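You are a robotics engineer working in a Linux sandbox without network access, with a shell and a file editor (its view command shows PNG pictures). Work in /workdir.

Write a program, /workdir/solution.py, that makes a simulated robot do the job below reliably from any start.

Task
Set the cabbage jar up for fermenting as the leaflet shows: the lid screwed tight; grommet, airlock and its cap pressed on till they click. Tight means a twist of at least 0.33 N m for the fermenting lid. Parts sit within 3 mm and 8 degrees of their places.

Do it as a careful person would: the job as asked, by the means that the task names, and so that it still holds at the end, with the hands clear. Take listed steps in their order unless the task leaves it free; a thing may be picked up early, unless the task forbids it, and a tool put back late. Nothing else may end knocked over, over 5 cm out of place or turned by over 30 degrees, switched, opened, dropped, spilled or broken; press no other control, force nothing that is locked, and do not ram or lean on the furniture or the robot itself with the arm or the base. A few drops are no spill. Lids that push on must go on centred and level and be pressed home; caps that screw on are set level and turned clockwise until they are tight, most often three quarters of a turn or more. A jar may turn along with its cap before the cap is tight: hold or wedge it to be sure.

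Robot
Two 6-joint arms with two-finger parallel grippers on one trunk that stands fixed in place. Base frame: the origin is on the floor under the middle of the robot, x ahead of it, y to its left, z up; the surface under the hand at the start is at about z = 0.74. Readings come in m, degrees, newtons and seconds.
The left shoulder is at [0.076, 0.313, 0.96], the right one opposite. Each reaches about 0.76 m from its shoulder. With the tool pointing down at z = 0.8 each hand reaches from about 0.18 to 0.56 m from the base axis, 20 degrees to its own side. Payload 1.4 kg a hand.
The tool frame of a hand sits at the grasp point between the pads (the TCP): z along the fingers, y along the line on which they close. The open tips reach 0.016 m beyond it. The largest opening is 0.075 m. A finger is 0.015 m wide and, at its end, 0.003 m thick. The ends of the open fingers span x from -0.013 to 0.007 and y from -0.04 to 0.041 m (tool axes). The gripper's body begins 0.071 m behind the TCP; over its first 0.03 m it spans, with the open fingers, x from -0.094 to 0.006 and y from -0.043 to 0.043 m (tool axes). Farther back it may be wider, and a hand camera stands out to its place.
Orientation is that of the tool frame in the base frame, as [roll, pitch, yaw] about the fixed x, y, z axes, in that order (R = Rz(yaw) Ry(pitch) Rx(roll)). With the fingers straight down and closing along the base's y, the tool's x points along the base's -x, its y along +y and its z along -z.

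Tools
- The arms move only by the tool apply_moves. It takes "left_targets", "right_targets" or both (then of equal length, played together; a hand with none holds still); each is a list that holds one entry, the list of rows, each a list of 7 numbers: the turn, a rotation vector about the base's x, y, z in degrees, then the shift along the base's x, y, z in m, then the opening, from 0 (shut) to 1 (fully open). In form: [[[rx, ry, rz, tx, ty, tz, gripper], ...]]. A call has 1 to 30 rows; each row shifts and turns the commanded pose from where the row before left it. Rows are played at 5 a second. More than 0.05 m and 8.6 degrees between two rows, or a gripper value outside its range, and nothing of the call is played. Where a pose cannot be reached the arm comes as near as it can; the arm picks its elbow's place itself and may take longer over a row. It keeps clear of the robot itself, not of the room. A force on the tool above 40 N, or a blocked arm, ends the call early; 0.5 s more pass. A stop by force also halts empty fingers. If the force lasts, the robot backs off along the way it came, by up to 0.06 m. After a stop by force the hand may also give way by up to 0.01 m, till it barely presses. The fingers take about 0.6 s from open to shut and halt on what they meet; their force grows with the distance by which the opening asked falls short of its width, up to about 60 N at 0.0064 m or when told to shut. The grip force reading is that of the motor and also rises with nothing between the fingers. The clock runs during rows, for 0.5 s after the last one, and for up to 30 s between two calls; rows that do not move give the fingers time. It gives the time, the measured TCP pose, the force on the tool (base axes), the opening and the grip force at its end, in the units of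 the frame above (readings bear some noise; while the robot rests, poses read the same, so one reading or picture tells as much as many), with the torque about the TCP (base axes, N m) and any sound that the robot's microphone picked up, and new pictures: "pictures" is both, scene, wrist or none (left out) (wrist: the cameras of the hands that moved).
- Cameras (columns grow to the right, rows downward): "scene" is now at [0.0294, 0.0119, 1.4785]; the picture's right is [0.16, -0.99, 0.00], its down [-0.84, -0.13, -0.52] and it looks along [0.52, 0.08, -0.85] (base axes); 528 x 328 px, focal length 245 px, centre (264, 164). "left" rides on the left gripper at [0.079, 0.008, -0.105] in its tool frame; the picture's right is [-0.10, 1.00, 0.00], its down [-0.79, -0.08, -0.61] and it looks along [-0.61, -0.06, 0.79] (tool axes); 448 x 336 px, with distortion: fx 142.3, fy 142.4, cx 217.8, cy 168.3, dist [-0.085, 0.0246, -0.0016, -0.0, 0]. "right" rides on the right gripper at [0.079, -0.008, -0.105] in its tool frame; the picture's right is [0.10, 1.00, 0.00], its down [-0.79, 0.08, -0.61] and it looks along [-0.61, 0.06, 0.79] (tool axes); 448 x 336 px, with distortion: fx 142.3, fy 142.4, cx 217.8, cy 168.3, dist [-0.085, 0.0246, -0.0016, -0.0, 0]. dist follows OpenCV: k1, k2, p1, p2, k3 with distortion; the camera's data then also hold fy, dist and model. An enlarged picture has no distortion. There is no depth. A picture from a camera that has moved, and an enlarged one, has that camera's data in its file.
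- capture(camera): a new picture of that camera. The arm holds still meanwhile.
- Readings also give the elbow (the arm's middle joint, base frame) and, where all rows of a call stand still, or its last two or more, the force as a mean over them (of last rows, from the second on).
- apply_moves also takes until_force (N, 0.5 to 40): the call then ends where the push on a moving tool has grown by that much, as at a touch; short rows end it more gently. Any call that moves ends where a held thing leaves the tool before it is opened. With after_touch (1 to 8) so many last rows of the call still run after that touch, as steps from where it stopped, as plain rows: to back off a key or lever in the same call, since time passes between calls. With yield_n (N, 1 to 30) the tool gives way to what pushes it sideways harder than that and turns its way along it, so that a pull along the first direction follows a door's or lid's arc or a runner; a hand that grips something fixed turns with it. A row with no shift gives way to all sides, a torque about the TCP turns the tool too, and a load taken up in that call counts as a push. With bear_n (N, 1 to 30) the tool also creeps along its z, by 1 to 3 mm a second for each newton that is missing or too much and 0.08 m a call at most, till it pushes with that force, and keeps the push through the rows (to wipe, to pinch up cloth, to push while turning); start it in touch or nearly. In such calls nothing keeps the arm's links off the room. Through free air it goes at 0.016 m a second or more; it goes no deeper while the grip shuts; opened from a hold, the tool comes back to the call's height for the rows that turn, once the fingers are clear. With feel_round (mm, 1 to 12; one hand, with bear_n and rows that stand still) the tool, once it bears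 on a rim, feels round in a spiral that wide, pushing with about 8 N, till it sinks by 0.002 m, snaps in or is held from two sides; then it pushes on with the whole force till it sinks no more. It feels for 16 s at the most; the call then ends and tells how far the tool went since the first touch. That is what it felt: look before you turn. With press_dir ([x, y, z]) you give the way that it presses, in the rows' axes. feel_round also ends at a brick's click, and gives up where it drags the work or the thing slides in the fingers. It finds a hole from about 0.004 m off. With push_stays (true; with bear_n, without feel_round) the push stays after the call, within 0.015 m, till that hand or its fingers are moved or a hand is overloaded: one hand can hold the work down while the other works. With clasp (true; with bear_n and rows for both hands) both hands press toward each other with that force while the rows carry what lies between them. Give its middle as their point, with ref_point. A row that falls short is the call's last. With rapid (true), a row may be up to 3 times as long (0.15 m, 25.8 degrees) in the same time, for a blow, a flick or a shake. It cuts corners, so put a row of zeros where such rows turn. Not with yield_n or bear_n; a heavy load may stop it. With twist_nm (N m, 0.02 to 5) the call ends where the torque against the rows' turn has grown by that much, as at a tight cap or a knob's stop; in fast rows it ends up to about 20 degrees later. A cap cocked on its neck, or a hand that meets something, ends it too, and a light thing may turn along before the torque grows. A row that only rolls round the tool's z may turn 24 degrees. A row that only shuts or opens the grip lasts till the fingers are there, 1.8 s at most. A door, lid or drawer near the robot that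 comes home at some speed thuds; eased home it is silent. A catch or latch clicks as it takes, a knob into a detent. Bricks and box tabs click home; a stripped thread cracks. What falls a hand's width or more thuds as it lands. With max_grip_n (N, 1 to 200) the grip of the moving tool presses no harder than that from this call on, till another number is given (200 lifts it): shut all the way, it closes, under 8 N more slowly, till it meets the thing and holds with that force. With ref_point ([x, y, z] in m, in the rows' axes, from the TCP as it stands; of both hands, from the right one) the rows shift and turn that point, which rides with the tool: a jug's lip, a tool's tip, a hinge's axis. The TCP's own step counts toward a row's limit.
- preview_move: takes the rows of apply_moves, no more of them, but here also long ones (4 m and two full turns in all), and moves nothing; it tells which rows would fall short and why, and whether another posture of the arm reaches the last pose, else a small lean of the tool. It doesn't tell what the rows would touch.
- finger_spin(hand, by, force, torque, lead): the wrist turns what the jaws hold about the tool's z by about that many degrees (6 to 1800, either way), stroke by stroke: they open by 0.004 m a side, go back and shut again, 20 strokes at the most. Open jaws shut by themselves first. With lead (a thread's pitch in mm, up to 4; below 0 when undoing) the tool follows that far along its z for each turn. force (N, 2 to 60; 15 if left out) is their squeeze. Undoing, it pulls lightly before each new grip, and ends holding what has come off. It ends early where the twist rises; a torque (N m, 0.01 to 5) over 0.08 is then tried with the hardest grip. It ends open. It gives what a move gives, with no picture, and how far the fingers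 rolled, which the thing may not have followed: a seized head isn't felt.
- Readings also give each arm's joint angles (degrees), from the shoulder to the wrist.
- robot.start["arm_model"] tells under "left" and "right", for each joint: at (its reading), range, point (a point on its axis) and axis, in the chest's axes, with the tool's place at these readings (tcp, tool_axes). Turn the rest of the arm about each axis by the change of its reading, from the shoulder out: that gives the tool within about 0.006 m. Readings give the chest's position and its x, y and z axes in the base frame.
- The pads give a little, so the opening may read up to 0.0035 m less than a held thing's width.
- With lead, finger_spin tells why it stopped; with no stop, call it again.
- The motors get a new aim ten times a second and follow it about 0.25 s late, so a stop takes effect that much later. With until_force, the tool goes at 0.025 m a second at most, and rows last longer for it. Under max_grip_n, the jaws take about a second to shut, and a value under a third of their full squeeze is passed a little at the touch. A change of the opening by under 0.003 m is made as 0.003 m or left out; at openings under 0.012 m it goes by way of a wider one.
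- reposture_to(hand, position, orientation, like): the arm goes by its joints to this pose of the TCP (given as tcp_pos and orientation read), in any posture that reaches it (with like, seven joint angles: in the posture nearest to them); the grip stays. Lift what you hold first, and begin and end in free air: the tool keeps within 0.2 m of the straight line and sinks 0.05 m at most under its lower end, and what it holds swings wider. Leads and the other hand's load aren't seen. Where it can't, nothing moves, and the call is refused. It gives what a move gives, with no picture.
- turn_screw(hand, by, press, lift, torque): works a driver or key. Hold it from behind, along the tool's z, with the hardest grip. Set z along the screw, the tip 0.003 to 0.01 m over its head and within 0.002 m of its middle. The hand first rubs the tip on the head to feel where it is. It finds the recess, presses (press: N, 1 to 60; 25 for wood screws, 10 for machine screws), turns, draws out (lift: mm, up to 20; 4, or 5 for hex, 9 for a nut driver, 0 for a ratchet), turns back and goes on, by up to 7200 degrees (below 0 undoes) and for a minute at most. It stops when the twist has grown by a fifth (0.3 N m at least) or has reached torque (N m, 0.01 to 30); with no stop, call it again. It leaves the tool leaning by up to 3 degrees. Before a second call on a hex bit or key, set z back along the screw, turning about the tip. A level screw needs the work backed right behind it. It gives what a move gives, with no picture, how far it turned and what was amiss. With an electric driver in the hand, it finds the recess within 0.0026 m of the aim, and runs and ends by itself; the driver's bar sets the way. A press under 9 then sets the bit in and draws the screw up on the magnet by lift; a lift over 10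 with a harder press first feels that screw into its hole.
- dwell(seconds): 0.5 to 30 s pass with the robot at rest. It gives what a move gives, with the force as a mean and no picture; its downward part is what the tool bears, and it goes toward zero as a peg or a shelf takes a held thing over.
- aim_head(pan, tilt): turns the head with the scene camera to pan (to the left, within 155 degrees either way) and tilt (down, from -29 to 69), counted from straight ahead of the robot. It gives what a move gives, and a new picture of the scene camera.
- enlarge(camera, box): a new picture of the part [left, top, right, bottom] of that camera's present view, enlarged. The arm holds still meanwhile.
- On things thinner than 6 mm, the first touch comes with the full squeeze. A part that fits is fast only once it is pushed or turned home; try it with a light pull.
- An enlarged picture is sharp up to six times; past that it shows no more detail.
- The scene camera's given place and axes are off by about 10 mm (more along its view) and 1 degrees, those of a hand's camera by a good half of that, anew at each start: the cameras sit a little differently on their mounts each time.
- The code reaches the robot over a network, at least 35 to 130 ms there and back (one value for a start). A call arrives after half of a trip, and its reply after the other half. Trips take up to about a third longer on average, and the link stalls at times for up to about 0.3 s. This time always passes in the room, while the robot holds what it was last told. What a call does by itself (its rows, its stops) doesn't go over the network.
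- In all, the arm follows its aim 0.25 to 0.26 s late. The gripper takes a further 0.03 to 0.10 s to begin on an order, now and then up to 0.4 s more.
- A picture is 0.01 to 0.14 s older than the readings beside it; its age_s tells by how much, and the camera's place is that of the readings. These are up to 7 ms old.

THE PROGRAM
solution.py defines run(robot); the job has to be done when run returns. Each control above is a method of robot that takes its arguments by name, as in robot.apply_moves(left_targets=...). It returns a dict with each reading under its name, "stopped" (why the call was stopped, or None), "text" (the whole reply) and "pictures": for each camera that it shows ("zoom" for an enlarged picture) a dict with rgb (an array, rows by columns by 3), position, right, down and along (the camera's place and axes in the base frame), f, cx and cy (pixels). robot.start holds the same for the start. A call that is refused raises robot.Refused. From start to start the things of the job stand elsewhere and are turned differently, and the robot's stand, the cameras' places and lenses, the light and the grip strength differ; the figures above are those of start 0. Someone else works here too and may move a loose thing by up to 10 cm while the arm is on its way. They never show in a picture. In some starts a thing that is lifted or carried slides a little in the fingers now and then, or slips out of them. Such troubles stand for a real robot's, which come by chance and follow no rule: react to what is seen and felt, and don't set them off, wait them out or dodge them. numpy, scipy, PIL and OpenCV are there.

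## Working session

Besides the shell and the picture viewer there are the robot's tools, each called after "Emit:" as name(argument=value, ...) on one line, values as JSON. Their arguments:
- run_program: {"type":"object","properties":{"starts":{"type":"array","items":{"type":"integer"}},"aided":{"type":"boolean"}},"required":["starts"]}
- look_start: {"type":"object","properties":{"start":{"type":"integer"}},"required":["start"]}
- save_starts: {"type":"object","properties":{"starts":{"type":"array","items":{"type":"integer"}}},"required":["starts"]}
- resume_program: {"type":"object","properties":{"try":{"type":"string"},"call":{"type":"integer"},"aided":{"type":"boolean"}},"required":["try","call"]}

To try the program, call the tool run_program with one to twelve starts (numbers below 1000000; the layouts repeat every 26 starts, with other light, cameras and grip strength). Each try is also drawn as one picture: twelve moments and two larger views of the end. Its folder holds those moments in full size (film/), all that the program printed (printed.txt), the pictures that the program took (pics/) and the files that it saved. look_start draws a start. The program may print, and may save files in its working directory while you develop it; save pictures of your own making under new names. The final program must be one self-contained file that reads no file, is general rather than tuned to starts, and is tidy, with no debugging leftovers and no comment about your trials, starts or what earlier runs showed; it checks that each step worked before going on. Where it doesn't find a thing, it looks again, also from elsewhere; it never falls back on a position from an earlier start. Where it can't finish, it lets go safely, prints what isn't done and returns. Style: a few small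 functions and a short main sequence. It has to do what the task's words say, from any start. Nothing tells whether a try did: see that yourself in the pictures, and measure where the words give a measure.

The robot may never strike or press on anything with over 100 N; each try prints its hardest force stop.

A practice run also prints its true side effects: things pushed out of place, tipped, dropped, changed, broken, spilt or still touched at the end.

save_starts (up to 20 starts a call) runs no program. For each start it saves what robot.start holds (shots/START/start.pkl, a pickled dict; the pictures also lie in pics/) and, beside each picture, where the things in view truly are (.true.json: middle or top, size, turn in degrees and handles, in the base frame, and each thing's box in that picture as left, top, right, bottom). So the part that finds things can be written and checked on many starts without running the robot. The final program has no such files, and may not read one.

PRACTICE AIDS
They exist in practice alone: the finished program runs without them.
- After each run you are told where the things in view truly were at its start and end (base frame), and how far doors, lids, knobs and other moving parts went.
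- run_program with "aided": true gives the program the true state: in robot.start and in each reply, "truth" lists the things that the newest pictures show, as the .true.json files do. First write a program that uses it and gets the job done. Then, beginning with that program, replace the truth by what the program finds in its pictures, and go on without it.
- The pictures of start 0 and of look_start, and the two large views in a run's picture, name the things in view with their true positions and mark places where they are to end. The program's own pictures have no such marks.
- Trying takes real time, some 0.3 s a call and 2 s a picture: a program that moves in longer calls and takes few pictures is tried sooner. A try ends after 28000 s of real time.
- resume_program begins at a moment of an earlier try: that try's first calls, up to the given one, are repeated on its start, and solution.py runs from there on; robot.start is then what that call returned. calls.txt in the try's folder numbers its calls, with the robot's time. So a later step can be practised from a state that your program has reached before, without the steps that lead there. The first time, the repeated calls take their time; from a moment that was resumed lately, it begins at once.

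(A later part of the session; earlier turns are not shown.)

```bash
cd /workdir && cat vis.py arm.py
```

```text
from geo import *
from parts import *

# ---------------------------------------------------------------- pictures

def camera_pose(picture):
    axes = np.array([picture["right"], picture["down"], picture["along"]]).T
    return pose(picture["position"], Rotation.from_matrix(axes).as_rotvec())


def chroma(rgb):
    """Red and blue against green, and brightness, all as logarithms."""
    level = np.log(cv2.GaussianBlur(rgb.astype(np.float32), (0, 0), 1) + 8)
    return np.dstack([level[..., 0] - level[..., 1], level[..., 2] - level[..., 1], level.mean(2)])


def sample(image, pixels):
    pixels = pixels.astype(np.float32)
    return cv2.remap(image, pixels[..., 0], pixels[..., 1], cv2.INTER_LINEAR, borderMode=cv2.BORDER_REPLICATE)


class View:
    """A picture, with its camera's pose and the table's colour as that camera sees it."""

    def __init__(self, picture, camera, wood):
        self.rgb, self.camera, self.f = picture["rgb"], camera, picture["f"]
        self.centre = np.array([picture["cx"], picture["cy"]]) - 0.5
        self.size = np.array(self.rgb.shape[1::-1])
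        self.hidden = np.zeros(self.rgb.shape[:2], np.float32)
        fine, coarse = (cv2.GaussianBlur(self.rgb.astype(np.float32) + 25, (0, 0), blur) for blur in (0.8, 6))
        self.slopes = [slope / coarse for slope in np.gradient(fine, axis=(1, 0))]
        self.colours = chroma(self.rgb) - np.float32([*wood, 0])
        table = norm(self.colours[..., :2], axis=2) < 0.08
        self.colours[..., 2] -= np.median(self.colours[table, 2] if table.mean() > 0.05 else self.colours[..., 2])

    def pixels(self, points):
        local = (points - self.camera[:3, 3]) @ self.camera[:3, :3]
        return self.centre + self.f * local[..., :2] / np.maximum(local[..., 2:], 0.01)

    def ray(self, pixel):
        return unit(self.camera[:3, :3] @ np.r_[(pixel - self.centre) / self.f, 1])

    def point(self, pixel, height):
        ray = self.ray(pixel)
        return self.camera[:3, 3] + ray * (height - self.camera[2, 3]) / ray[2]

    def scale(self, point):
        return self.f / ((point - self.camera[:3, 3]) @ self.camera[:3, 2])

    def shows(self, pixels, margin=4):
        return ((pixels > margin) & (pixels < self.size - margin)).all(-1)

    @lru_cache(32)
    def likeness(self, colour):
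        pale, deep, tolerance, least, most = colour
        tint, light, span = self.colours[..., :2] - np.float32(pale), self.colours[..., 2], np.float32(deep) - np.float32(pale)
        off = (norm(tint - (tint @ span / (span @ span)).clip(0, 1)[..., None] * span, axis=2) / tolerance) ** 2
        return 1 / (1 + (off + ((light - light.clip(least, most)) / 0.15) ** 2) ** 3)

    def silhouette(self, shape, T):
        mask = np.zeros(self.hidden.shape, np.uint8)
        a = np.round(self.pixels(moved(T, shape.mesh))).astype(np.int32)
        b = np.roll(a, -1, 0)
        for patch in np.stack([a[:, :-1], a[:, 1:], b[:, 1:], b[:, :-1]], 2).reshape(-1, 4, 2):
            cv2.fillConvexPoly(mask, patch, 1)
        return mask

    def hull(self, points):
        outline = cv2.convexHull(self.pixels(points.reshape(-1, 3)).astype(np.int32))
        return cv2.fillConvexPoly(np.zeros(self.hidden.shape, np.uint8), outline, 1)

    def hide(self, mask):
        self.hidden = np.maximum(self.hidden, cv2.dilate(mask, np.ones((9, 9))))


class OutOfSight(Exception):
    pass


class Edges:
    """The edges of a shape at a pose, and those that a view shows across them within reach pixels."""

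    def __init__(self, view, thing, T, reach):
        shape, eye = thing.shape, moved(inv(T), view.camera[None, :3, 3])[0]
        points, tangents, weight = shape.edges(eye, 4 * norm(eye - shape.middle) / view.f)
        if len(points) < 12:
            raise OutOfSight
        points = moved(T, points)
        pixels = view.pixels(points)
        along = unit(view.pixels(points + 1e-4 * tangents @ T[:3, :3].T) - pixels)
        keep = view.shows(pixels) & (sample(view.hidden, pixels[None])[0] == 0)
        for other in (LID, GROMMET, BODY, CAP):
            if other.home and other is not thing:
                keep &= ~other.shape.hides(moved(inv(other.pose), points), (inv(other.pose) @ view.camera)[:3, 3])
        if keep.sum() < 12:
            raise OutOfSight
        self.points, self.pixels, along, self.weight = points[keep], pixels[keep], along[keep], weight[keep]
        across = along[:, ::-1] * [1, -1]
        local = (self.points - view.camera[:3, 3]) @ view.camera[:3, :3]
        shift = np.c_[across, -(across * local[:, :2]).sum(1) / local[:, 2]] * view.f / local[:, 2:] @ view.camera[:3, :3].T
        self.motion = np.c_[shift, np.cross(self.points - T[:3, 3], shift)]
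        self.steps = np.arange(-reach, reach + 0.1, 0.5)
        line = self.pixels[:, None] + self.steps[:, None] * across[:, None]
        dx, dy = (sum(sample(slope, line + k * along[:, None]) for k in (-1.5, 0, 1.5)) / 3 for slope in view.slopes)
        crossing, running = (((dx * d[:, None, :1] + dy * d[:, None, 1:]) ** 2).sum(2) for d in (across, along))
        before, after = np.roll(crossing, 1, 1), np.roll(crossing, -1, 1)
        power = np.maximum(crossing - 2 * running, 0) * (crossing > np.maximum(before, after))
        power[:, [0, -1]] = 0
        own = 1 if thing is JAR else np.maximum(*(sample(view.likeness(thing.colour), line + k * across[:, None]) for k in (-3, 3)))
        self.strength = power / (power + thing.contrast ** 2) * (0.35 + 0.65 * own) * (sample(view.hidden, line) == 0)
        self.offset = self.steps + 0.25 * np.clip((before - after) / np.minimum(before - 2 * crossing + after, -1e-9), -1, 1)

    def support(self, changes, blur):
        """How well the picture bears the edges out after each of these small changes of pose."""
        near = np.exp(-0.5 * ((self.steps[:, None] - self.steps) / blur) ** 2)
        table = np.sqrt(np.minimum(self.strength ** 2 @ near ** 2, 1))
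        at = np.clip(2 * (changes @ self.motion.T - self.steps[0]) + 0.5, 0, len(self.steps) - 1).astype(int)
        return table[np.arange(len(table)), at]

    def pull(self, change, blur):
        """Information matrix and gradient with which the picture's edges pull on the pose."""
        miss = self.offset - (self.motion @ change)[:, None]
        share = self.strength * np.exp(-0.5 * (miss / blur) ** 2)
        share *= (self.weight / (share.sum(1) + 0.1) / (4 * blur ** 2))[:, None]
        return self.motion.T @ (self.motion * share.sum(1)[:, None]), self.motion.T @ (share * miss).sum(1)


@dataclass
class Fit:
    pose: np.ndarray
    quality: float = 0        # share of the outline that the picture bears out
    evidence: float = 0       # for telling one pose from another
    rest: np.ndarray = None   # further change of pose that the picture alone asks for
    noise: np.ndarray = None  # covariance of the pose that the picture alone gives

    def miss(self, T):
        return twist(T, spun_like(self.pose, T)) + self.rest


def fit(view, thing, expected, doubt):
    """Fits a thing's edges to a view, near the expected pose; doubt is that pose's covariance."""
    T, firmness = expected, inv(doubt)
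    middle = moved(T, thing.shape.middle[None])[0]
    A = lever(middle - T[:3, 3])[:3]
    far = np.clip(2.5 * np.trace(A @ doubt @ A.T) ** 0.5 * view.scale(middle), 24, 80) // 1
    for reach, blur, scatter in ((far, far / 9, 1), (24, 3.5, 15 / far), (16, 2.5, 8 / far), (8, 1.5, 2 / far), (4, 1, 0)):
        try:
            edges = Edges(view, thing, T, reach)
        except OutOfSight:
            return Fit(expected)
        sofar = twist(expected, T)
        changes = RANDOM.multivariate_normal(np.zeros(6), doubt, 1500, method="cholesky") * np.linspace(0, 1.5 * scatter, 1500)[:, None] ** 0.5 * scatter ** 0.5
        cost = ((changes + sofar) @ firmness * (changes + sofar)).sum(1)
        change = changes[np.argmax(edges.support(changes, blur) @ edges.weight - 1.5 * cost)]
        for _ in range(5):
            information, gradient = edges.pull(change, blur)
            change = change + solve(information + firmness, gradient - firmness @ (sofar + change))
        T = nudged(T, change)
    support = edges.support(change[None], 1.3)[0]
    noise = inv(information + inv(spread(0.1, 0.1, 3)))
    centre = edges.points.mean(0)
    sight = centre - view.camera[:3, 3]
    floor = spread(0.3 * MM, 0.3 * MM, 0.7 * DEG) * (max(1, norm(sight) / 0.25) * (3 if thing is JAR else 1)) ** 2
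    floor[:3, :3] += np.outer(sight, sight) * 0.005 ** 2
    A = lever(T[:3, 3] - centre)
    return Fit(T, np.average(support, weights=edges.weight ** 3), (support - 0.4) @ edges.weight,
               noise @ edges.pull(change, 1)[1], noise + A @ floor @ A.T)


def rest_turns(thing):
    """The ways in which a thing may come to rest on the table."""
    tilts = {0: 1, 16: 6, **({62: 12, 78: 16, 90: 24, 102: 16} if thing.lies else {})}
    return np.concatenate([leaning(tilt * DEG, np.arange(n) * 2 * np.pi / n) for tilt, n in tilts.items()])


def search(view, thing, allowed, level=None):
    """Looks where allowed(point) holds for a thing, upright at a level or anyhow on the table; gives a list of the best fit, if any."""
    shape = thing.core or thing.shape
    floor, turns = (level, pose()[None]) if level else ((TABLE + BOARD) / 2, rest_turns(thing))
    likeness = view.likeness(thing.colour) * (1 - view.hidden)
    width = np.clip(view.scale(view.point(view.size / 2, floor + shape.middle[2])) * shape.radius, 3, 100)
    blobs = cv2.GaussianBlur(likeness, (0, 0), 0.6 * width) - 0.7 * cv2.GaussianBlur(likeness, (0, 0), 1.5 * width)
    peaks = np.argwhere((blobs == cv2.dilate(blobs, np.ones((int(width), int(width))))) & (blobs > 0.04))[:, ::-1]
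    peaks = [p for p in sorted(peaks, key=lambda p: -blobs[p[1], p[0]]) if allowed(view.point(p, floor + shape.middle[2]))]
    guesses = [guess for peak in peaks[:3] for guess in overlaps(view, thing, turns, floor, peak, int(width))]
    guesses.sort(key=lambda guess: -guess[0] - 0.1 * (tilt_of(guess[1]) < DEG))
    starts = [T for overlap, T in guesses[:16] if overlap > max(0.3, guesses[0][0] - 0.2)]
    fits = []
    for _ in range(2):
        for T in starts:
            A, ray = lever(-T[:3, :3] @ thing.shape.middle), np.r_[unit(T[:3, 3] - view.camera[:3, 3]), 0, 0, 0]
            doubt = spread(2 * MM + shape.radius / 12, 3 * MM, 7 * DEG) + np.outer(ray, ray) * (9 * MM) ** 2
            fits.append(fit(view, thing, T, A @ doubt @ A.T))
        fits.sort(key=lambda found: -found.evidence)
        starts = [found.pose for found in fits[:4]] + [found.pose @ pose(2 * shape.middle, (np.pi, 0, 0)) for found in fits[:2] if tilt_of(found.pose) > 70 * DEG]
    return fits[:1]


def overlaps(view, thing, turns, floor, peak, reach):
    """For each way of resting near a pixel, the best overlap of silhouette and colour, and its pose."""
    core, likeness = thing.core or thing.shape, view.likeness(thing.colour) * (1 - view.hidden)
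    padded, seen = (np.pad(image, reach) for image in (likeness, 1 - view.hidden))
    for turn in turns:
        height = moved(thing.shape.resting(turn, np.zeros(3), floor), core.middle[None])[0, 2]
        mask = view.silhouette(core, thing.shape.resting(turn, view.point(peak, height), floor))
        rim = cv2.dilate(mask, np.ones((reach // 3 * 2 + 1,) * 2))
        x, y, w, h = cv2.boundingRect(rim)
        inside, around, area = (cv2.matchTemplate(image[y:y + h + 2 * reach, x:x + w + 2 * reach],
                                                  part[y:y + h, x:x + w].astype(np.float32), cv2.TM_CCORR)
                                for image, part in ((padded, mask), (padded, rim - mask), (seen, mask)))
        _, overlap, _, shift = cv2.minMaxLoc(inside / (np.maximum(area, 0.7 * mask.sum()) + 1.5 * around))
        yield overlap, thing.shape.resting(turn, view.point(peak + shift - reach, height), floor)

from geo import *
from vis import *

# ---------------------------------------------------------------- the arms

TIP = 16 * MM
FULL_GAP = 75 * MM
DOWN = pose(turn=(0, np.pi, 0))
FINGER = np.array([(0, -5, 5, 2.5), (4, -9, 6, 3), (8, -13, 6.5, 3.3), (14, -19, 7, 4.5), (20, -25, 7, 6.5), (27, -31, 7, 9.5),
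                   (35, -39, 7, 13), (43, -47, 7, 17), (52, -65, 7, 21), (60, -90, 7, 24), (75, -94, 7, 25)]) * MM


def block(xs, ys, zs):
    return np.stack(np.meshgrid(xs, ys, zs), -1).reshape(-1, 3)


HOUSING = MM * np.vstack([block(np.linspace(-94, 6, 5), (-45, 0, 45), (-60, -100)), block((-78, -44, -10), (-34, 0, 34), (-140, -185, -240)),
                          *(block(x, (-32, 0, 32), z) for x, z in ((59, -120), (79, -105), (99, -90), (114, -110), (74, -140)))])


def finger_points(gap, side):
    """Points on a finger, in the tool frame; a row of FINGER is height over the tip, back, front and thickness."""
    return np.vstack([block(np.linspace(back, front, 2 + int((front - back) / 0.012)), side * (gap / 2 + np.array([0, thick])), TIP - height)
                      for height, back, front, thick in FINGER])


def hand_points(gap):
    return np.vstack([finger_points(gap, -1), finger_points(gap, 1), HOUSING])


class Arm:
    """One arm. Poses are true ones: error holds what is known of its joint offsets, sag and tool mounting."""
    JOINTS = [0, 1, 3, 4, 5, 6]
    PLAY = np.array([0.35, 1.35, 1.1, 1.2, 1.15, 0.85]) * DEG
    STIFFNESS = np.array([80, 90, 90, 20, 10, 10])
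    DOUBT = np.r_[np.array([1, 1.5, 1.5, 3, 2.5, 3, 0, 2, 2, 2, 0, 0]) * DEG, [1.5 * MM] * 3, [0.7 * DEG] * 3]

    def __init__(self, robot, side):
        start, self.robot, self.side = robot.start, robot, side
        model = start["arm_model"][side]
        chest = pose(start["chest position"], Rotation.from_matrix(np.transpose(start["chest axes"])).as_rotvec())
        self.zero, self.limits = (np.radians(model[key])[self.JOINTS] for key in ("at", "range"))
        self.axes = unit(np.array(model["axis"])[self.JOINTS] @ chest[:3, :3].T)
        self.pivots = moved(chest, np.array(model["point"])[self.JOINTS])
        self.screws = np.zeros((6, 4, 4))
        self.screws[:, :3, :3] = np.cross(np.eye(3), self.axes[:, None])
        self.screws[:, :3, 3] = np.cross(self.pivots, self.axes)
        self.end = chest @ pose(model["tcp"], Rotation.from_matrix(np.transpose(model["tool_axes"])).as_rotvec())
        self.error, self.play, self.opening = np.zeros(18), np.outer((-1, 1), self.PLAY), FULL_GAP
        self.held = self.in_hand = self.grip_gap = None
        self.clicked, self.wood, self.lens = False, (0, 0), start["pictures"][side]
        self.read(start)
        self.mount, self.last_look = inv(self.reading) @ camera_pose(self.lens), self.q
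        self.reset()

    @property
    def sense(self):
        """1 for the left arm and -1 for the right, which is its mirror image."""
        return np.sign(self.pivots[0, 1])

    def chain(self, q):
        """Tool poses and Jacobians for joint angles, by the maker's model."""
        T, axes, pivots = np.broadcast_to(np.eye(4), q.shape[:-1] + (4, 4)), [], []
        for i, screw in enumerate(self.screws):
            axes.append(T[..., :3, :3] @ self.axes[i])
            pivots.append(T[..., :3, :3] @ self.pivots[i] + T[..., :3, 3])
            angle = (q[..., i] - self.zero[i])[..., None, None]
            T = T @ (np.eye(4) + np.sin(angle) * screw + (1 - np.cos(angle)) * (screw @ screw))
        T, axes, pivots = T @ self.end, np.stack(axes, -1), np.stack(pivots, -1)
        return T, np.concatenate([np.cross(axes, T[..., :3, 3:] - pivots, axis=-2), axes], -2)

    def slack(self, q):
        return self.error[:6] + self.error[6:12] * self.chain(q)[1][..., 2, :]

    def tool(self, q=None):
        q = self.q if q is None else q
        return self.chain(q + self.slack(q))[0] @ pose(self.error[12:15], self.error[15:])

    def camera(self):
        return self.tool() @ self.mount

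    def held_pose(self):
        return self.tool() @ self.in_hand

    def sensitivity(self, point):
        """How a point that rides with the tool shifts and turns with each entry of error."""
        T, J = self.tool(), self.chain(self.q + self.slack(self.q))[1]
        return lever(point - T[:3, 3]) @ np.c_[J, J * J[2], np.kron(np.eye(2), T[:3, :3])]

    def joints(self, T, near=None):
        """Joint readings for true tool poses, and their margin to the limits (negative: out of reach)."""
        T = T @ inv(pose(self.error[12:15], self.error[15:]))
        q = np.array(np.broadcast_to(np.array([0, 40, 95, 30, 90, 0]) * DEG if near is None else near, T.shape[:-2] + (6,)))
        if near is None:
            away = T[..., :3, 3] - self.pivots[0]
            q[..., 0] = -self.sense * np.arctan2(away[..., 1], away[..., 0])
            q[..., 5] = self.sense * twist(self.chain(q)[0], T)[..., 5]
        weights = np.array([1, 1, 1, 0.2, 0.2, 0.2])
        for _ in range(18):
            now, J = self.chain(q)
            miss, J = twist(now, T) * weights, J * weights[:, None]
            step = solve(J.swapaxes(-1, -2) @ J + 3e-5 * np.eye(6), J.swapaxes(-1, -2) @ miss[..., None])[..., 0]
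            q += step / np.maximum(1, abs(step).max(-1, keepdims=True) / 0.4)
            q[..., 2] = np.maximum(q[..., 2], 10 * DEG)
        q[..., 5] = (q[..., 5] + np.pi) % (2 * np.pi) - np.pi
        q -= self.slack(q - self.slack(q))
        margin = np.minimum(q - self.limits[:, 0] - [0, 0, 22 * DEG, 0, 0, 0], self.limits[:, 1] - q).min(-1) - 4 * DEG
        return q, np.where(norm(miss, axis=-1) < 0.3 * MM, margin, -1)

    def read(self, reply):
        """Takes the readings over; the finely read tool pose sharpens the joint angles."""
        self.reply, self.gap = reply, reply[self.side + "_width"]
        self.clicked |= any(sound in reply["text"].partition("heard:")[2] for sound in ("snap", "click"))
        turn = Rotation.from_euler("xyz", reply[self.side + "_orientation"], degrees=True)
        self.reading = pose(reply[self.side + "_tcp_pos"], turn.as_rotvec())
        q = np.radians(reply[self.side + "_joint angles"])[self.JOINTS]
        T, J = self.chain(q)
        weights = np.array([10, 10, 10, 1, 1, 1])
        self.q = q + np.linalg.lstsq(np.vstack([J * weights[:, None], np.eye(6)]), np.r_[twist(T, self.reading) * weights, np.zeros(6)])[0]

    def send(self, commands, step=0.035, rest=0, **options):
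        """Plays joint commands as rows; gives the reason if they are stopped."""
        way = [self.command]
        for command in commands:
            change = twist(*self.chain(np.array([way[-1], command]))[0])
            count = 1 + int(max(norm(change[:3]) / step, norm(change[3:]) / (7 * DEG), abs(command - way[-1]).max() / (7 * DEG)))
            way += list(np.linspace(way[-1], command, count + 1)[1:])
        poses = self.chain(np.array(way + way[-1:] * rest))[0]
        changes = twist(poses[:-1], poses[1:])
        rows = np.c_[changes[:, 3:] / DEG, changes[:, :3], np.full(len(changes), min(1, self.opening / FULL_GAP))].tolist()
        self.command = way[-1]
        for first in range(0, len(rows), 30):
            self.read(self.robot.apply_moves(**{self.side + "_targets": [rows[first:first + 30]]}, pictures="none", **options))
            if stop := self.reply["stopped"]:
                self.reset()
                return stop

    def reset(self):
        """Commands the arm to where it stands, which ends any push."""
        self.command = self.q.copy()
        try:
            self.read(self.robot.reposture_to(hand=self.side, position=self.reply[self.side + "_tcp_pos"], orientation=self.reply[self.side + "_orientation"],
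                                              like=self.reply[self.side + "_joint angles"]))
        except self.robot.Refused:
            pass

    def give(self, q, force):
        """How far the joints yield when the tool exerts a force."""
        return force @ self.chain(q)[1][:3] / self.STIFFNESS

    def follow(self, path, push=0, **options):
        """Moves through joint angles, leading each joint by its play; push is a force to bear down with."""
        start, last, way, commands = self.q, self.q.copy(), np.zeros(6), []
        force, (low, high) = UP * ((self.held.weight if self.held else 0) - push), self.play
        for q in path:
            going = abs(q - last) > (0.06 + 0.03 * push) * DEG
            way[going], last[going] = np.sign(q - last)[going], q[going]
            commands.append(q + np.choose(way.astype(int) + 1, [low, (low + high) / 2, high]) + self.give(q, force))
        if stop := self.send([*np.linspace(self.command, commands[0], 4)[1:], *commands[1:]], **options):
            raise Setback(stop)
        lag = self.command - self.q - self.give(self.q, force)
        if abs(lag).max() > (12 if push > 2 else 5) * DEG:
            self.reset()
            raise Setback("the arm does not get where it is sent")
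        if not push:
            self.learn_play(way * (abs(self.q - start) > 0.25 * DEG), lag)

    def learn_play(self, way, lag):
        """Learns how far each joint lags behind its command, going down and going up."""
        for side, sign in enumerate((-1, 1)):
            miss = lag - self.play[side]
            miss *= (way == sign) | (miss * sign > 0)
            self.play[side] += 0.7 * miss
            self.play[1 - side] += 0.2 * miss
        middle, half = self.play.mean(0).clip(-2 * DEG, 2 * DEG), np.clip((self.play[1] - self.play[0]) / 2, 0.3 * self.PLAY, 2 * self.PLAY)
        self.play = np.array([middle - half, middle + half])

    def line(self, T, step=0.01, **options):
        """Moves the tool straight to a pose."""
        start = self.tool()
        change = twist(start, T)
        count = 1 + int(max(norm(change[:3]) / step, norm(change[3:]) / (5 * DEG)))
        path, margin = self.joints(np.array([nudged(start, change * (i + 1) / count) for i in range(count)]), self.q)
        if margin.min() < -3 * DEG:
            raise Setback("a pose is out of reach")
        self.follow(path, **options)

    def rise(self, height):
        """Lifts the tool by height, or as far as the arm reaches."""
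        path, margin = self.joints(np.array([raised(self.tool(), h) for h in np.linspace(0, height, 6)]), self.q)
        self.follow(path[:max(1, np.cumprod(margin > -3 * DEG).sum())])

    def hinged(self, q, drop):
        """The joint angles once the shoulder alone has lowered the tool."""
        return q - np.eye(6)[1] * drop / self.chain(q)[1][2, 1]

    def lower(self, drop):
        """Lowers the tool a short way by the shoulder alone, which keeps its line better than several joints do."""
        self.follow(np.linspace(self.q, self.hinged(self.q, max(drop, 0)), 5)[1:], push=0.5, rest=1)

    def settle(self, T, tolerance, point=np.zeros(3)):
        """Corrects, by as few joints as will do, till a point of the tool is where pose T has it."""
        carry, weights = lever(T[:3, :3] @ point), np.array([1, 1, 0.45, 0.04, 0.04, 0.01])
        for patience in np.linspace(1, 2.4, 15):
            miss, free = carry @ twist(self.tool(), T), np.ones(6, bool)
            if norm((weights * miss)[:3]) < tolerance * patience and norm(miss[3:5]) < 1.2 * DEG * patience:
                break
            for _ in range(3):
                J = weights[:, None] * (carry @ self.chain(self.q)[1]) * free
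                step = solve(J.T @ J + np.diag([0.1, 0.05, 0.05, 0.01, 0.01, 0.01]) ** 2, J.T @ (weights * miss))
                free &= abs(step) > 0.08 * DEG
            if not free.any():
                break
            self.follow([self.q + step * free])

    def drag(self, shift):
        """Shifts the tool, which bears on something, by a few mm, pulling harder till it has followed."""
        start, step = self.tool()[:3, 3], solve(self.chain(self.q)[1], np.r_[unit(shift) * 1.3 * MM, 0, 0, 0])
        for _ in range(14):
            if (self.tool()[:3, 3] - start) @ unit(shift) > norm(shift) - 0.3 * MM or self.send([self.command + step]):
                break

    def bear(self, force, rows=5, **options):
        """Bears down with a force for a while."""
        if not self.send([], rest=rows, bear_n=force, press_dir=[0, 0, -1], **options):
            self.reset()

    def fingers(self, gap, squeeze=200):
        self.opening = gap
        self.send([], rest=6, max_grip_n=squeeze)


class Head:
    """The scene camera; error holds what is known of its true place."""
    DOUBT = np.r_[[12 * MM] * 3, [1.2 * DEG] * 3]
    side = "scene"

    def __init__(self):
        self.error, self.wood, self.lens = np.zeros(6), (0, 0), None

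    def camera(self):
        return nudged(camera_pose(self.lens), self.error)

    def sensitivity(self, point):
        return lever(point - self.camera()[:3, 3])
```

```bash
cd /workdir && cat bench.py plan.py hooks.py
```

```text
from geo import *
from parts import *
from vis import *
from arm import *

# ---------------------------------------------------------------- what is known of the work place

WHITE = ((-0.21, 0.26), (-0.23, 0.28), 0.17, 0.1, 2)
BOARD_SIZES = np.array([(0.21, 0.15), (0.21, 0.17)])
LEAFLET_SIZE, LEAFLET_LEAN = (0.04, 0.43), 34 * DEG
HOLDERS = [((-61, 36), Shape((0, 0), (15, 0), (15, 10), (0, 10))), ((20, 36), Shape((0, 0), (5, 0), (5, 12), (0, 12))),
           ((58, -36), Shape((0, 0), (11, 0), (11, 19), (0, 19)))]
WIDE = spread(0.1, 0.1, 30 * DEG)
CLEAR_FIT, PLAIN_FIT = 0.5, 0.85
WORK_SPOT = np.array([0.26, -0.01, TABLE])


def box_distance(points, middle, half):
    out = abs(points - middle) - half
    return norm(np.maximum(out, 0), axis=-1) + np.minimum(out.max(-1), 0)


class Bench:
    """Both arms, the head and all things, tied together by one Kalman filter."""

    def __init__(self, robot):
        self.robot, self.arms, self.head = robot, [Arm(robot, "left"), Arm(robot, "right")], Head()
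        self.eyes = [*self.arms, self.head]
        doubts = [eye.DOUBT for eye in self.eyes] + [np.array([0.02, 0.02, 0, 0, 0, 0])] * len(THINGS)
        ends = np.cumsum([len(doubt) for doubt in doubts])
        self.slot = {owner: slice(end - len(doubt), end) for owner, doubt, end in zip(self.eyes + THINGS, doubts, ends)}
        self.ignorance = np.diag(np.concatenate(doubts) ** 2)
        self.doubt = self.ignorance.copy()
        self.map_fittings()

    def believe(self, thing, T, doubt):
        slot = self.slot[thing]
        self.doubt[slot], self.doubt[:, slot] = 0, 0
        self.doubt[slot, slot], thing.pose = doubt, T
        restack()

    def stand_jar(self, under, doubt):
        """Takes the jar to stand under a pose."""
        self.believe(JAR, pose(np.r_[under[:2, 3], TABLE]), spread(doubt, 0.3 * MM, 0.1 * DEG))

    def loosen(self, thing, doubt):
        self.doubt[self.slot[thing], self.slot[thing]] += doubt

    def relation(self, eye, thing):
        """How a thing's pose, as an eye sees it, changes with the filter's state; what is home moves with the jar."""
        H, owner = np.zeros((6, len(self.doubt))), JAR if thing.home else thing
        H[:, self.slot[owner]], H[:, self.slot[eye]] = lever(thing.pose[:3, 3] - owner.pose[:3, 3]), -eye.sensitivity(thing.pose[:3, 3])
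        return H

    def update(self, H, miss, noise):
        gain = solve(H @ self.doubt @ H.T + noise, H @ self.doubt).T
        keep = np.eye(len(gain)) - gain @ H
        self.doubt = keep @ self.doubt @ keep.T + gain @ noise @ gain.T
        for eye in self.eyes:
            eye.error = eye.error + gain[self.slot[eye]] @ miss
        for thing in THINGS:
            if thing.pose is not None:
                thing.pose = nudged(thing.pose, gain[self.slot[thing]] @ miss)
        restack()

    def surprises(self, eye, thing, found):
        """Whether a fit shows that a thing has been moved; a far miss also casts doubt on all else."""
        H, miss = self.relation(eye, thing), found.miss(thing.pose)
        doubt = H @ self.doubt @ H.T + found.noise
        if 15 * MM < norm(miss[:2]) and miss[:2] @ solve(doubt[:2, :2], miss[:2]) > 8:
            self.doubt += self.ignorance / 6
            return True
        return miss @ solve(doubt, miss) > 40

    def absorb(self, eye, view, thing, found):
        """Takes a fit in."""
        if thing.pose is None or self.surprises(eye, thing, found):
            if thing is JAR or thing.home:
                self.stand_jar(found.pose, 0.1)
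            else:
                self.believe(thing, found.pose, WIDE)
        self.update(self.relation(eye, thing), found.miss(thing.pose), found.noise)
        if not (thing.home or thing in (JAR, RING)):
            points = moved(thing.pose, thing.shape.points)
            gap = (points[:, 2] - self.floor(points)).min()
            if abs(gap) < 10 * MM:
                self.update(np.eye(len(self.doubt))[self.slot[thing]][2:3], np.array([-gap]), np.eye(1) * (2 * MM) ** 2)
        view.camera = eye.camera()

    def look(self, eye, point, size):
        """An enlarged view, size high, of a point."""
        lens, (x, y, z) = eye.lens, moved(inv(eye.camera()), point[None])[0]
        frame = np.array(lens["rgb"].shape[1::-1])
        half = frame * np.clip(size * lens["f"] / z / frame[1], 1 / 6, 1) / 2
        middle = np.clip([lens["cx"] + lens["f"] * x / z, lens["cy"] + lens["f"] * y / z], half, frame - half)
        box = np.round(np.r_[middle - half, middle + half]).astype(int).tolist()
        view = View(self.robot.enlarge(camera=eye.side, box=box)["pictures"]["zoom"], eye.camera(), eye.wood)
        if eye is self.head:
            for arm in self.arms:
                view.hide(view.hull(moved(arm.tool(), hand_points(arm.gap))[:, None] + block((-0.02, 0.02), (-0.02, 0.02), 0)))
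        else:
            for side in (-1, 1):
                view.hide(view.hull(moved(eye.tool(), finger_points(eye.gap, side))))
            joints = np.arange(6) + self.slot[eye].start
            self.doubt[joints, joints] += (0.12 * DEG) ** 2 * min(1, abs(eye.q - eye.last_look).max())
            eye.last_look = eye.q
        return view

    def refit(self, eye, view, thing):
        H = self.relation(eye, thing)
        return fit(view, thing, thing.pose, H @ self.doubt @ H.T + spread(1 * MM, 1 * MM, 1 * DEG))

    def track(self, eye, view, thing):
        """Follows a thing that is about where it is thought to be; tells whether the view bears it out."""
        found = self.refit(eye, view, thing)
        if found.quality > clear_fit(thing):
            self.absorb(eye, view, thing, found)
            return True

    def find(self, eye, views, thing):
        """Looks for a thing where it is thought to be and, unless it is plainly there, all over some views."""
        for view in views:
            view.camera = eye.camera()
        fits = [] if thing.pose is None else [(self.refit(eye, view, thing), view, 1.1) for view in views]
        if not any(found.quality > PLAIN_FIT and view.shows(view.pixels(middle_of(thing)), 30) for found, view, _ in fits):
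            fits += [(found, view, 1) for view in views for found in search(view, thing, self.on_table, level_of(thing))]
        fits = [(found, view, favour) for found, view, favour in fits if found.quality > clear_fit(thing)]
        if fits:
            found, view, _ = max(fits, key=lambda entry: entry[0].evidence * entry[2])
            self.absorb(eye, view, thing, found)
            return True

    def on_table(self, point):
        before_leaflet = point[0] < self.leaflet[0] + 0.02 or abs(point[1] - self.leaflet[1]) > LEAFLET_SIZE[1] / 2 + 0.02
        return before_leaflet and 0.17 < point[0] < 0.75 and -0.36 < point[1] < 0.52

    def map_fittings(self):
        """Aims the head and finds the table's colour, the two boards and the foot of the leaflet."""
        head = self.head
        head.lens = self.robot.aim_head(pan=5, tilt=58)["pictures"]["scene"]
        grid = np.stack(np.meshgrid(np.arange(0.2, 0.8, 0.002), np.arange(-0.35, 0.55, 0.002), [BOARD], indexing="ij"), -1)[:, :, 0]
        pixels = View(head.lens, head.camera(), (0, 0)).pixels(grid)
        head.wood = np.median(sample(chroma(head.lens["rgb"]), pixels[:75, 100:-100]), (0, 1))[:2]
        white = sample(View(head.lens, head.camera(), head.wood).likeness(WHITE), pixels)

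        def sheet(size, zone):
            cells = np.round(np.array(size)[::-1] / 0.002).astype(int) | 1
            inside, around = (cv2.boxFilter(white, -1, tuple(cells + extra), normalize=False) for extra in (0, 10))
            return grid[zone][(2 * inside - around)[zone].argmax()][:2]

        x, y = grid[..., 0], grid[..., 1]
        self.boards = [sheet(size, (x < 0.56) & (abs(y - side) < 0.15)) for size, side in zip(BOARD_SIZES, (-0.1, 0.25))]
        back = self.boards[0][0] + BOARD_SIZES[0, 0] / 2
        self.leaflet = sheet(LEAFLET_SIZE, (x > back + 0.02) & (x < back + 0.08)) - (LEAFLET_SIZE[0] / 2, 0)

    def floor(self, points):
        on_board = [(abs(points[:, :2] - middle) < size / 2 - 4 * MM).all(1) for middle, size in zip(self.boards, BOARD_SIZES)]
        return np.where(np.any(on_board, 0), BOARD, TABLE)

    def distances(self, points, supposed):
        """Distance of points from each obstacle in turn; supposed gives things another pose, or none."""
        yield np.min([points[..., 2] - TABLE] + [box_distance(points, np.r_[middle, TABLE], np.r_[size / 2, BOARD - TABLE])
                                                 for middle, size in zip(self.boards, BOARD_SIZES)], 0)
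        yield box_distance(moved(inv(pose(np.r_[self.leaflet, TABLE], (0, LEAFLET_LEAN, 0))), points), (0.05, 0, 0.15), (0.05, LEAFLET_SIZE[1] / 2, 0.15))
        for offset, shape in HOLDERS:
            yield shape.distance(points - np.r_[self.boards[0] + np.array(offset) * MM, BOARD])
        for thing in THINGS:
            if (T := supposed.get(thing, thing.pose)) is not None:
                yield thing.shape.distance(moved(inv(T), points))

    def crowding(self, T, points, comfort, supposed):
        """Cost of having points, carried by poses T, near obstacles; 1 at a touch and steep beyond."""
        leeway = 0.04 * np.maximum(norm(points - UP * TIP, axis=1) - 0.02, 0)
        gaps = np.array([(distance - leeway).min(-1) for distance in self.distances(moved(T, points), supposed)])
        return (np.maximum(1 - gaps / comfort, 0) ** 2 + np.maximum(-gaps, 0) / (0.3 * MM)).sum(0)


def seat_pose(thing, height):
    """Pose of a thing with its foot so many mm over that of its base."""
    return pose(WORK_SPOT + UP * height * MM) if thing is JAR else thing.base.pose @ pose(UP * height * MM)


def middle_of(thing):
    return moved(thing.pose, thing.shape.middle[None])[0]


def on_jar(thing):
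    return thing.pose is not None and thing.pose[2, 3] > TABLE + 0.08


def level_of(thing):
    """The height of a thing's foot, if it is the jar or sits on it."""
    return TABLE if thing is JAR else thing.pose[2, 3] if on_jar(thing) else None


def restack():
    for thing in THINGS[1:]:
        if thing.home:
            thing.pose = seat_pose(thing, thing.seat)


def clear_fit(thing):
    """The quality at which a fit counts; what is behind glass shows faintly."""
    return CLEAR_FIT * (0.7 if on_jar(thing) and thing in (DISC, WEIGHT, FLOAT) else 1)
from geo import *
from parts import *
from vis import *
from arm import *
from bench import *

# ---------------------------------------------------------------- planning

SPINS = pose(turn=np.outer(np.arange(24) * 15 * DEG, UP))
TILTS = np.array([0, 8, 16, 24, 32, 40, 50, 60, 75, 90, 105, -10, -20, -30, -45, -60, -75, -90, -105, -120]) * DEG
HOVER = 45 * MM
HOPELESS = 25
SWERVES = np.array([(1, 0, 0, 0, 0, 0), (0, 1, 0, -1, 0, 0), (0, 0, 1, -1, 0, 0)])


def grips(thing):
    """Tool poses in a thing's frame, one for each of TILTS; a positive tilt lowers the camera."""
    height, _, beyond, _ = thing.grip
    return pose(np.array([0, thing.aside, height]) * MM) @ pose(turn=np.outer(-TILTS, (0, 1, 0))) @ DOWN @ pose(UP * (beyond * MM - TIP))


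def open_gap(thing):
    return min(FULL_GAP, (thing.grip[1] + (8 if on_jar(thing) and thing is WEIGHT else 14)) * MM)


def rate(bench, arm, thing, where, holds, gap, rise):
    """Costs and tool poses, by spin and hold, for having a thing in hand at a pose and rise above it."""
    T = where @ SPINS[:, None] @ holds
    cost = np.full(T.shape[:2], 1e3)
    good = T[..., 2, 2] < 0.3
    q, margin = arm.joints(T[good])
    margin = np.minimum(margin, arm.joints(raised(T[good], rise), q)[1])
    good[good], q, margin = margin > 0, q[margin > 0], margin[margin > 0]
    if good.any():
        hand = hand_points(gap)
        cost[good] = bench.crowding(T[good], hand, 9 * MM, {thing: where}) + bench.crowding(raised(T[good], 20 * MM), hand, 6 * MM, {thing: where})
        wrist = norm(moved(T[good], np.array([[-0.044, 0, -0.24]]))[:, 0, :2] - arm.pivots[0, :2], axis=1)
        cost[good] += np.exp(-margin / (6 * DEG)) + 0.2 * q[:, 5] ** 2 + (q[:, 4] - np.pi / 2) ** 2 + 0.15 * norm(q - arm.q, axis=1)
        cost[good] += np.maximum(0.16 - wrist, 0) / 0.015 + np.maximum(q[:, 0] - 62 * DEG, 0) / DEG
    return cost, T


def best_pose(bench, thing, where, holds, gap, rise, penalty):
    """The arm and tool pose with the least cost, by rate and by penalty(arm, poses)."""
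    options = []
    for arm in bench.arms:
        cost, T = rate(bench, arm, thing, where, holds, gap, rise)
        cost = cost + penalty(arm, T)
        options.append((cost.min(), arm, T[np.unravel_index(cost.argmin(), cost.shape)]))
    cost, arm, T = min(options, key=lambda option: option[0])
    if cost > HOPELESS:
        raise Setback("no hand can get there")
    return arm, T


def spare_poses(bench, arm, thing):
    """Poses in which to set a thing down on free table, so as to take it anew."""
    spots = np.array([(x, arm.sense * y, TABLE + 0.02) for x in (0.3, 0.27, 0.33) for y in (0.18, 0.24, 0.3)])
    room = np.min(list(bench.distances(spots, {thing: None}))[1:], 0)
    spot = spots[np.minimum(room, 0.11).argmax()]
    turns = [pose()] * (thing is not BODY) + list(leaning(90 * DEG, np.arange(8) * 45 * DEG)) * (thing in (BODY, FLOAT))
    return [thing.shape.resting(turn, spot, TABLE) for turn in turns]


def route(bench, thing):
    """The arm and grasp to take a thing with, and a spare pose if it cannot go home in that grasp."""
    holds, gap, best = grips(thing), open_gap(thing), (HOPELESS,)
    awkward = thing.fussy * (abs(TILTS) / DEG - thing.tilt) ** 2 / 20 ** 2 + 1.5 * (TILTS < -5 * DEG)
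    for arm in bench.arms:
        pick, grasps = rate(bench, arm, thing, thing.pose, holds, gap, HOVER)
        if pick.min() > best[0]:
            continue
        final = rate(bench, arm, thing, seat_pose(thing, thing.release), holds, (thing.grip[1] + 6) * MM,
                     (thing.entry - thing.release + 25) * MM)[0].min(0) + awkward
        onward = [(final, None)]
        if (pick + final).min() > 5 and thing is not JAR:
            for spare in spare_poses(bench, arm, thing):
                there = rate(bench, arm, thing, spare, holds, gap, HOVER)[0].min(0)
                onward.append((there / 2 + (there + final).min() + 2, spare))
        for cost, spare in onward:
            at = np.unravel_index((pick + cost).argmin(), pick.shape)
            if (pick + cost)[at] < best[0]:
                best = (pick + cost)[at], arm, grasps[at], spare
    if len(best) == 1:
        raise Setback(f"no way to take the {thing.name}")
    return best[1:]


def travel(bench, arm, T):
    """Moves an arm through free air to a pose, round whatever is in the way."""
    goal, margin = arm.joints(T)
    if margin < -3 * DEG:
        raise Setback("a pose is out of reach")
    points = hand_points(arm.gap)
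    if arm.held:
        points = np.vstack([points, moved(arm.in_hand, arm.held.shape.points)])
    share = np.linspace(0, 1, 4 + int(norm(goal - arm.q) / (8 * DEG)))[1:, None]
    direct = arm.q + share * (goal - arm.q)
    waves = np.sin(np.pi * share) ** 0.7 * np.c_[share ** 0, np.cos(np.pi * share)]
    bends, best = np.zeros((1, 2, 6)), None
    for scatter in (12, 9, 6, 4, 2, 0):
        paths = direct + waves @ bends
        crowding = bench.crowding(arm.tool(paths), points, 35 * MM, {arm.held: None})
        low, high = arm.limits[:, 0] + np.array([3, 3, 22, 3, 3, 3]) * DEG, arm.limits[:, 1] - 3 * DEG
        cost = crowding.mean(1) + 0.5 * norm(bends, axis=(1, 2)) ** 2 + 100 * abs(paths - paths.clip(low, high))[:, :-1].sum((1, 2))
        best = cost.argmin()
        if crowding[best].max() < crowding[best, [0, -1]].max() + 0.05 or not scatter:
            break
        bends = bends[best] + RANDOM.normal(size=(30, 2, 3)) @ SWERVES * scatter * DEG * (np.arange(30) > 0)[:, None, None]
    if crowding[best].max() > crowding[best, [0, -1]].max() + 10:
        raise Setback("no free way")
    arm.follow(paths[best])

import pickle as _pk, time as _tm, dataclasses
np.set_printoptions(precision=1,suppress=True,linewidth=220,floatmode='fixed')
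NAMES=dict(zip(THINGS,['cabbage jar','press disc','stoneware weight','sealing ring','fermenting lid','rubber grommet','airlock body','airlock float','airlock cap']))
class _D: truth={};n=0;t=0;log=[];views=[];t0=_tm.time();f=open('log.txt','w');short=[];settles=[]
def P(*a): print('[%d %.0fs]'%(_D.n,_D.t),*a,file=_D.f,flush=True)
_print=print
def print(*a,**k):
    if k:return _print(*a,**k)
    _print('[%d]'%_D.n,*a);P('!!',*a)
class Spy:
    def __init__(s,robot): s.r=robot;s.start=robot.start;s.Refused=robot.Refused;_D.truth.update({t['name']:t for t in robot.start.get('truth',[])})
    def __getattr__(s,name):
        def call(**k):
            _D.n+=1;r=getattr(s.r,name)(**k)
            for t in r.get('truth',[]):
                o=_D.truth.get(t['name'])
                if o and t['name'] in NAMES.values() and norm(np.subtract(t['centre'],o['centre']))>0.008 and max(t['centre'][2],o['centre'][2])<(0.785 if 'jar' not in t['name'] else 0.82):P('  MOVED',t['name'],o['centre'],t['centre'])
            _D.t=r.get('t',_D.t);_D.truth.update({t['name']:t for t in r.get('truth',[])})
            tail=[l for l in r['text'].split('head pan')[-1].split('\n')[1:] if 'so far' not in l] if 'head pan' in r['text'] else []
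            extra=[l for l in r['text'].split('\n') if 'sound' in l or 'heard' in l or 'microphone' in l]
            if (tail or extra) and name not in('aim_head',):P('   >>',name,' | '.join(dict.fromkeys(tail+extra))[:300])
            return r
        return call
def terr(thing,T=None):
    t=_D.truth.get(NAMES[thing]);T=thing.pose if T is None else T
    if not t:return 'at %s tilt %.1f'%(moved(T,thing.shape.middle[None])[0]*1000,tilt_of(T)/DEG)
    return 'err %s tilt %.1f/%.0f'%((moved(T,thing.shape.middle[None])[0]-t['centre'])*1000,tilt_of(T)/DEG,t['tilt'])
def rel(thing):
    t=_D.truth.get(NAMES[thing]);j=_D.truth.get(NAMES[JAR])
    return '' if not t else 'TRUE rel %s foot %.0f tilt %.0f'%((np.array(t['centre'][:2])-j['centre'][:2])*1000,(t['centre'][2]-thing.shape.height/2-TABLE)*1000,t['tilt'])
_look=Bench.look
def look(s,eye,point,size):
    v=_look(s,eye,point,size);v.rec=dict(n=_D.n,side=eye.side,rgb=cv2.imencode('.png',v.rgb)[1],f=v.f,cx=v.centre[0]+.5,cy=v.centre[1]+.5,camera=v.camera.copy(),wood=eye.wood,truth=dict(_D.truth),fits=[],
        q=getattr(eye,'q',None),gap=getattr(eye,'gap',None),tool=eye.tool() if eye is not s.head else None,leaflet=s.leaflet,held=getattr(getattr(eye,'held',None),'name',None),things=[(t.pose,t.home) for t in THINGS]);_D.views.append(v.rec);return v
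Bench.look=look
_absorb=Bench.absorb
def absorb(s,eye,view,thing,found):
    before=thing.pose;cam=view.camera.copy();_absorb(s,eye,view,thing,found)
    d=twist(before,spun_like(thing.pose,before)) if before is not None else np.zeros(6)
    if eye is not s.head or norm(d[:3])>0.012 or before is None or found.quality<0.6:P('  see',eye.side,thing.name,'q %.2f'%found.quality,'step %.1f'%(norm(d[:3])*1000),terr(thing))
Bench.absorb=absorb
_fit=fit
def fit(view,thing,expected,doubt):
    f=_fit(view,thing,expected,doubt)
    if hasattr(view,'rec') and not getattr(_D,'searching',0) and f.quality>0:view.rec['fits'].append(dict(kind='fit',name=thing.name,camera=view.camera.copy(),expected=expected,doubt=doubt,pose=f.pose,q=f.quality,hidden=np.packbits(view.hidden>0)))
    return f
_search=search
def search(view,thing,allowed,level=None):
    _D.searching=1
    try:f=_search(view,thing,allowed,level)
    finally:_D.searching=0
    view.rec['fits']+=[dict(kind='search',name=thing.name,camera=view.camera.copy(),pose=g.pose,q=g.quality,hidden=np.packbits(view.hidden>0)) for g in f];return f
_route=route
def route(bench,thing):
    t=_tm.time();r=_route(bench,thing);h=inv(thing.pose)@r[1]
    P('route',thing.name,r[0].side,'tilt %.0f'%np.degrees(np.arctan2(-h[2,0],-h[2,2])),'q',r[0].joints(r[1])[0]/DEG,'spare',None if r[2] is None else r[2][:3,2],'%.1fs'%(_tm.time()-t));return r
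_sight=sight
def sight(bench,arm,marks=()):
    h0=arm.in_hand;r=_sight(bench,arm,marks);th=arm.held;d=twist(h0,spun_like(arm.in_hand,h0));T=arm.tool()@arm.in_hand
    P('sight',th.name,'q',*['%.2f'%f['q'] for f in _D.views[-1]['fits']],'moved',d[:3]*1000,'%.1f deg'%(norm(d[3:])/DEG),'tilt %.1f'%(tilt_of(T)/DEG),*(['off',(inv(th.base.pose)@T)[:3,3]*1000,rel(th)] if marks else []));return r
def save(bench,tag):
    st=dict(doubt=bench.doubt,boards=bench.boards,leaflet=bench.leaflet,things=[{k:v for k,v in vars(t).items() if k in('pose','home')} for t in THINGS],
        eyes=[{k:({a:(b if a!='rgb' else b.shape) for a,b in v.items()} if k=='lens' else v.name if isinstance(v,Thing) else v) for k,v in vars(e).items() if k not in('robot','reply')} for e in bench.eyes],n=_D.n)
    _pk.dump(st,open('state_%s.pkl'%tag,'wb'));P('SAVED',tag)
def restore(robot,st):
    b=Bench.__new__(Bench);b.robot=robot;b.arms=[Arm.__new__(Arm),Arm.__new__(Arm)];b.head=Head();b.eyes=[*b.arms,b.head]
    for e,d in zip(b.eyes,st['eyes']):
        e.clicked=e.pushing=False;e.play=np.outer((-1,1),Arm.PLAY);e.reply=robot.start;vars(e).update(d);e.robot=robot;e.lens['rgb']=np.zeros(e.lens['rgb'],np.uint8)
        if d.get('held'):e.held=[t for t in THINGS if t.name==d['held']][0]
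    sizes=[len(e.DOUBT) for e in b.eyes]+[6]*len(THINGS);ends=np.cumsum(sizes);b.slot={o:slice(e-n,e) for o,n,e in zip(b.eyes+THINGS,sizes,ends)}
    b.ignorance=np.diag(np.concatenate([e.DOUBT for e in b.eyes]+[np.array([0.02,0.02,0,0,0,0])]*len(THINGS))**2);b.doubt,b.boards,b.leaflet=st['doubt'],st['boards'],st['leaflet']
    for t,d in zip(THINGS,st['things']):vars(t).update(d)
    _D.n=st['n'];return b
def guarded(f):
    def run(robot):
        try:f(Spy(robot))
        except Exception:
            import traceback;print(traceback.format_exc()[-900:])
        finally:[_pk.dump(_D.views[i:i+80],open('views_%03d.pkl'%i,'wb')) for i in range(0,len(_D.views),80)];print('real %.0f s, %d views, settle %.1f'%(_tm.time()-_D.t0,len(_D.views),np.mean(_D.settles or [0])))
    return run
_follow=Arm.follow
_lagf=open('lags.txt','w')
def follow(s,path,push=0,**o):
    q0=s.q.copy();_follow(s,path,push,**o)
    f=UP*(s.held.weight if s.held else 0);lag=s.command-s.q-f@s.chain(s.q)[1][:3]/s.STIFFNESS
    if not push:_print(_D.n,s.side[0],len(path),*['%.2f'%x for x in np.r_[q0,path[-1]-q0,s.q-q0,lag]/DEG],file=_lagf,flush=True)
    else:P('  push %.0f'%push,'f',s.reply[s.side+'_contact_force'],'t',s.reply[s.side+'_wrist_torque'],'z %.1f'%((s.tool()[2,3]-TABLE)*1000),'q5 %.0f'%(s.q[5]/DEG),'gap %.1f'%(s.gap*1000))
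Arm.follow=follow
_settle=Arm.settle
def settle(s,T,tolerance=0.6*MM,point=np.zeros(3)):
    n=_D.n;_settle(s,T,tolerance,point);m=lever(T[:3,:3]@point)@twist(s.tool(),T)
    _D.settles.append(_D.n-n)
    if _D.n-n>=12:P('  settle unconverged',m[:3]*1000,m[3:]/DEG)
Arm.settle=settle
_off=off_seat
def off_seat(thing,T,*a):
    r=_off(thing,T,*a)
    if on_jar(thing) and _D.n!=getattr(_D,'ln',0):_D.ln=_D.n;P('seated',thing.name,'%.1f'%r,(inv(seat_pose(thing,0))@T)[:3,3]*1000,'tilt %.1f'%(tilt_of(T)/DEG),rel(thing))
    return r
_assemble=assemble
def assemble(bench,thing):
    P('##',thing.name,'disc',rel(DISC)[9:],'weight',rel(WEIGHT)[9:],'jar',_D.truth.get('cabbage jar',{}).get('centre'));save(bench,thing.name.split()[-1]);return _assemble(bench,thing)
_grasp=grasp
def grasp(bench,arm,thing,T):
    try:_grasp(bench,arm,thing,T)
    finally:P('grasp',arm.side,thing.name,'gap %.1f'%(arm.gap*1000))
_let=let_go
def let_go(bench,arm):
    th=arm.held
    if th is not JAR and arm.held_pose()[2,3]>0.82:
        if DEEP and th in LOOSE_FITS:arm.robot.capture(camera=arm.side)
        P('let go',th.name,(inv(th.base.pose)@arm.held_pose())[:3,3]*1000,rel(th) if DEEP else '')
    _let(bench,arm)
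DEEP=True;CALL=0
_drag=Arm.drag
def drag(s,shift):
    n=_D.n;T=s.tool();_drag(s,shift);P('drag',shift*1000,'got',twist(T,s.tool())[:3]*1000,_D.n-n,s.reply[s.side+'_contact_force'])
Arm.drag=drag
_fasten=fasten
def fasten(bench,thing):
    if thing in(LID,GROMMET,BODY,CAP):save(bench,'f'+thing.name.split()[-1])
    _fasten(bench,thing)
_run=run
run=guarded(_run)
def resumed(robot):
    b=restore(robot,STATE)
    if CALL:
        _D.n=CALL
        for a in b.arms:a.read(robot.start);a.opening=a.gap;a.reset()
    for thing in THINGS:
        if not thing.home and not assemble(b,thing):print('FAILED',thing.name);break
    for arm in b.arms:free_hand(b,arm);park(b,arm)
```

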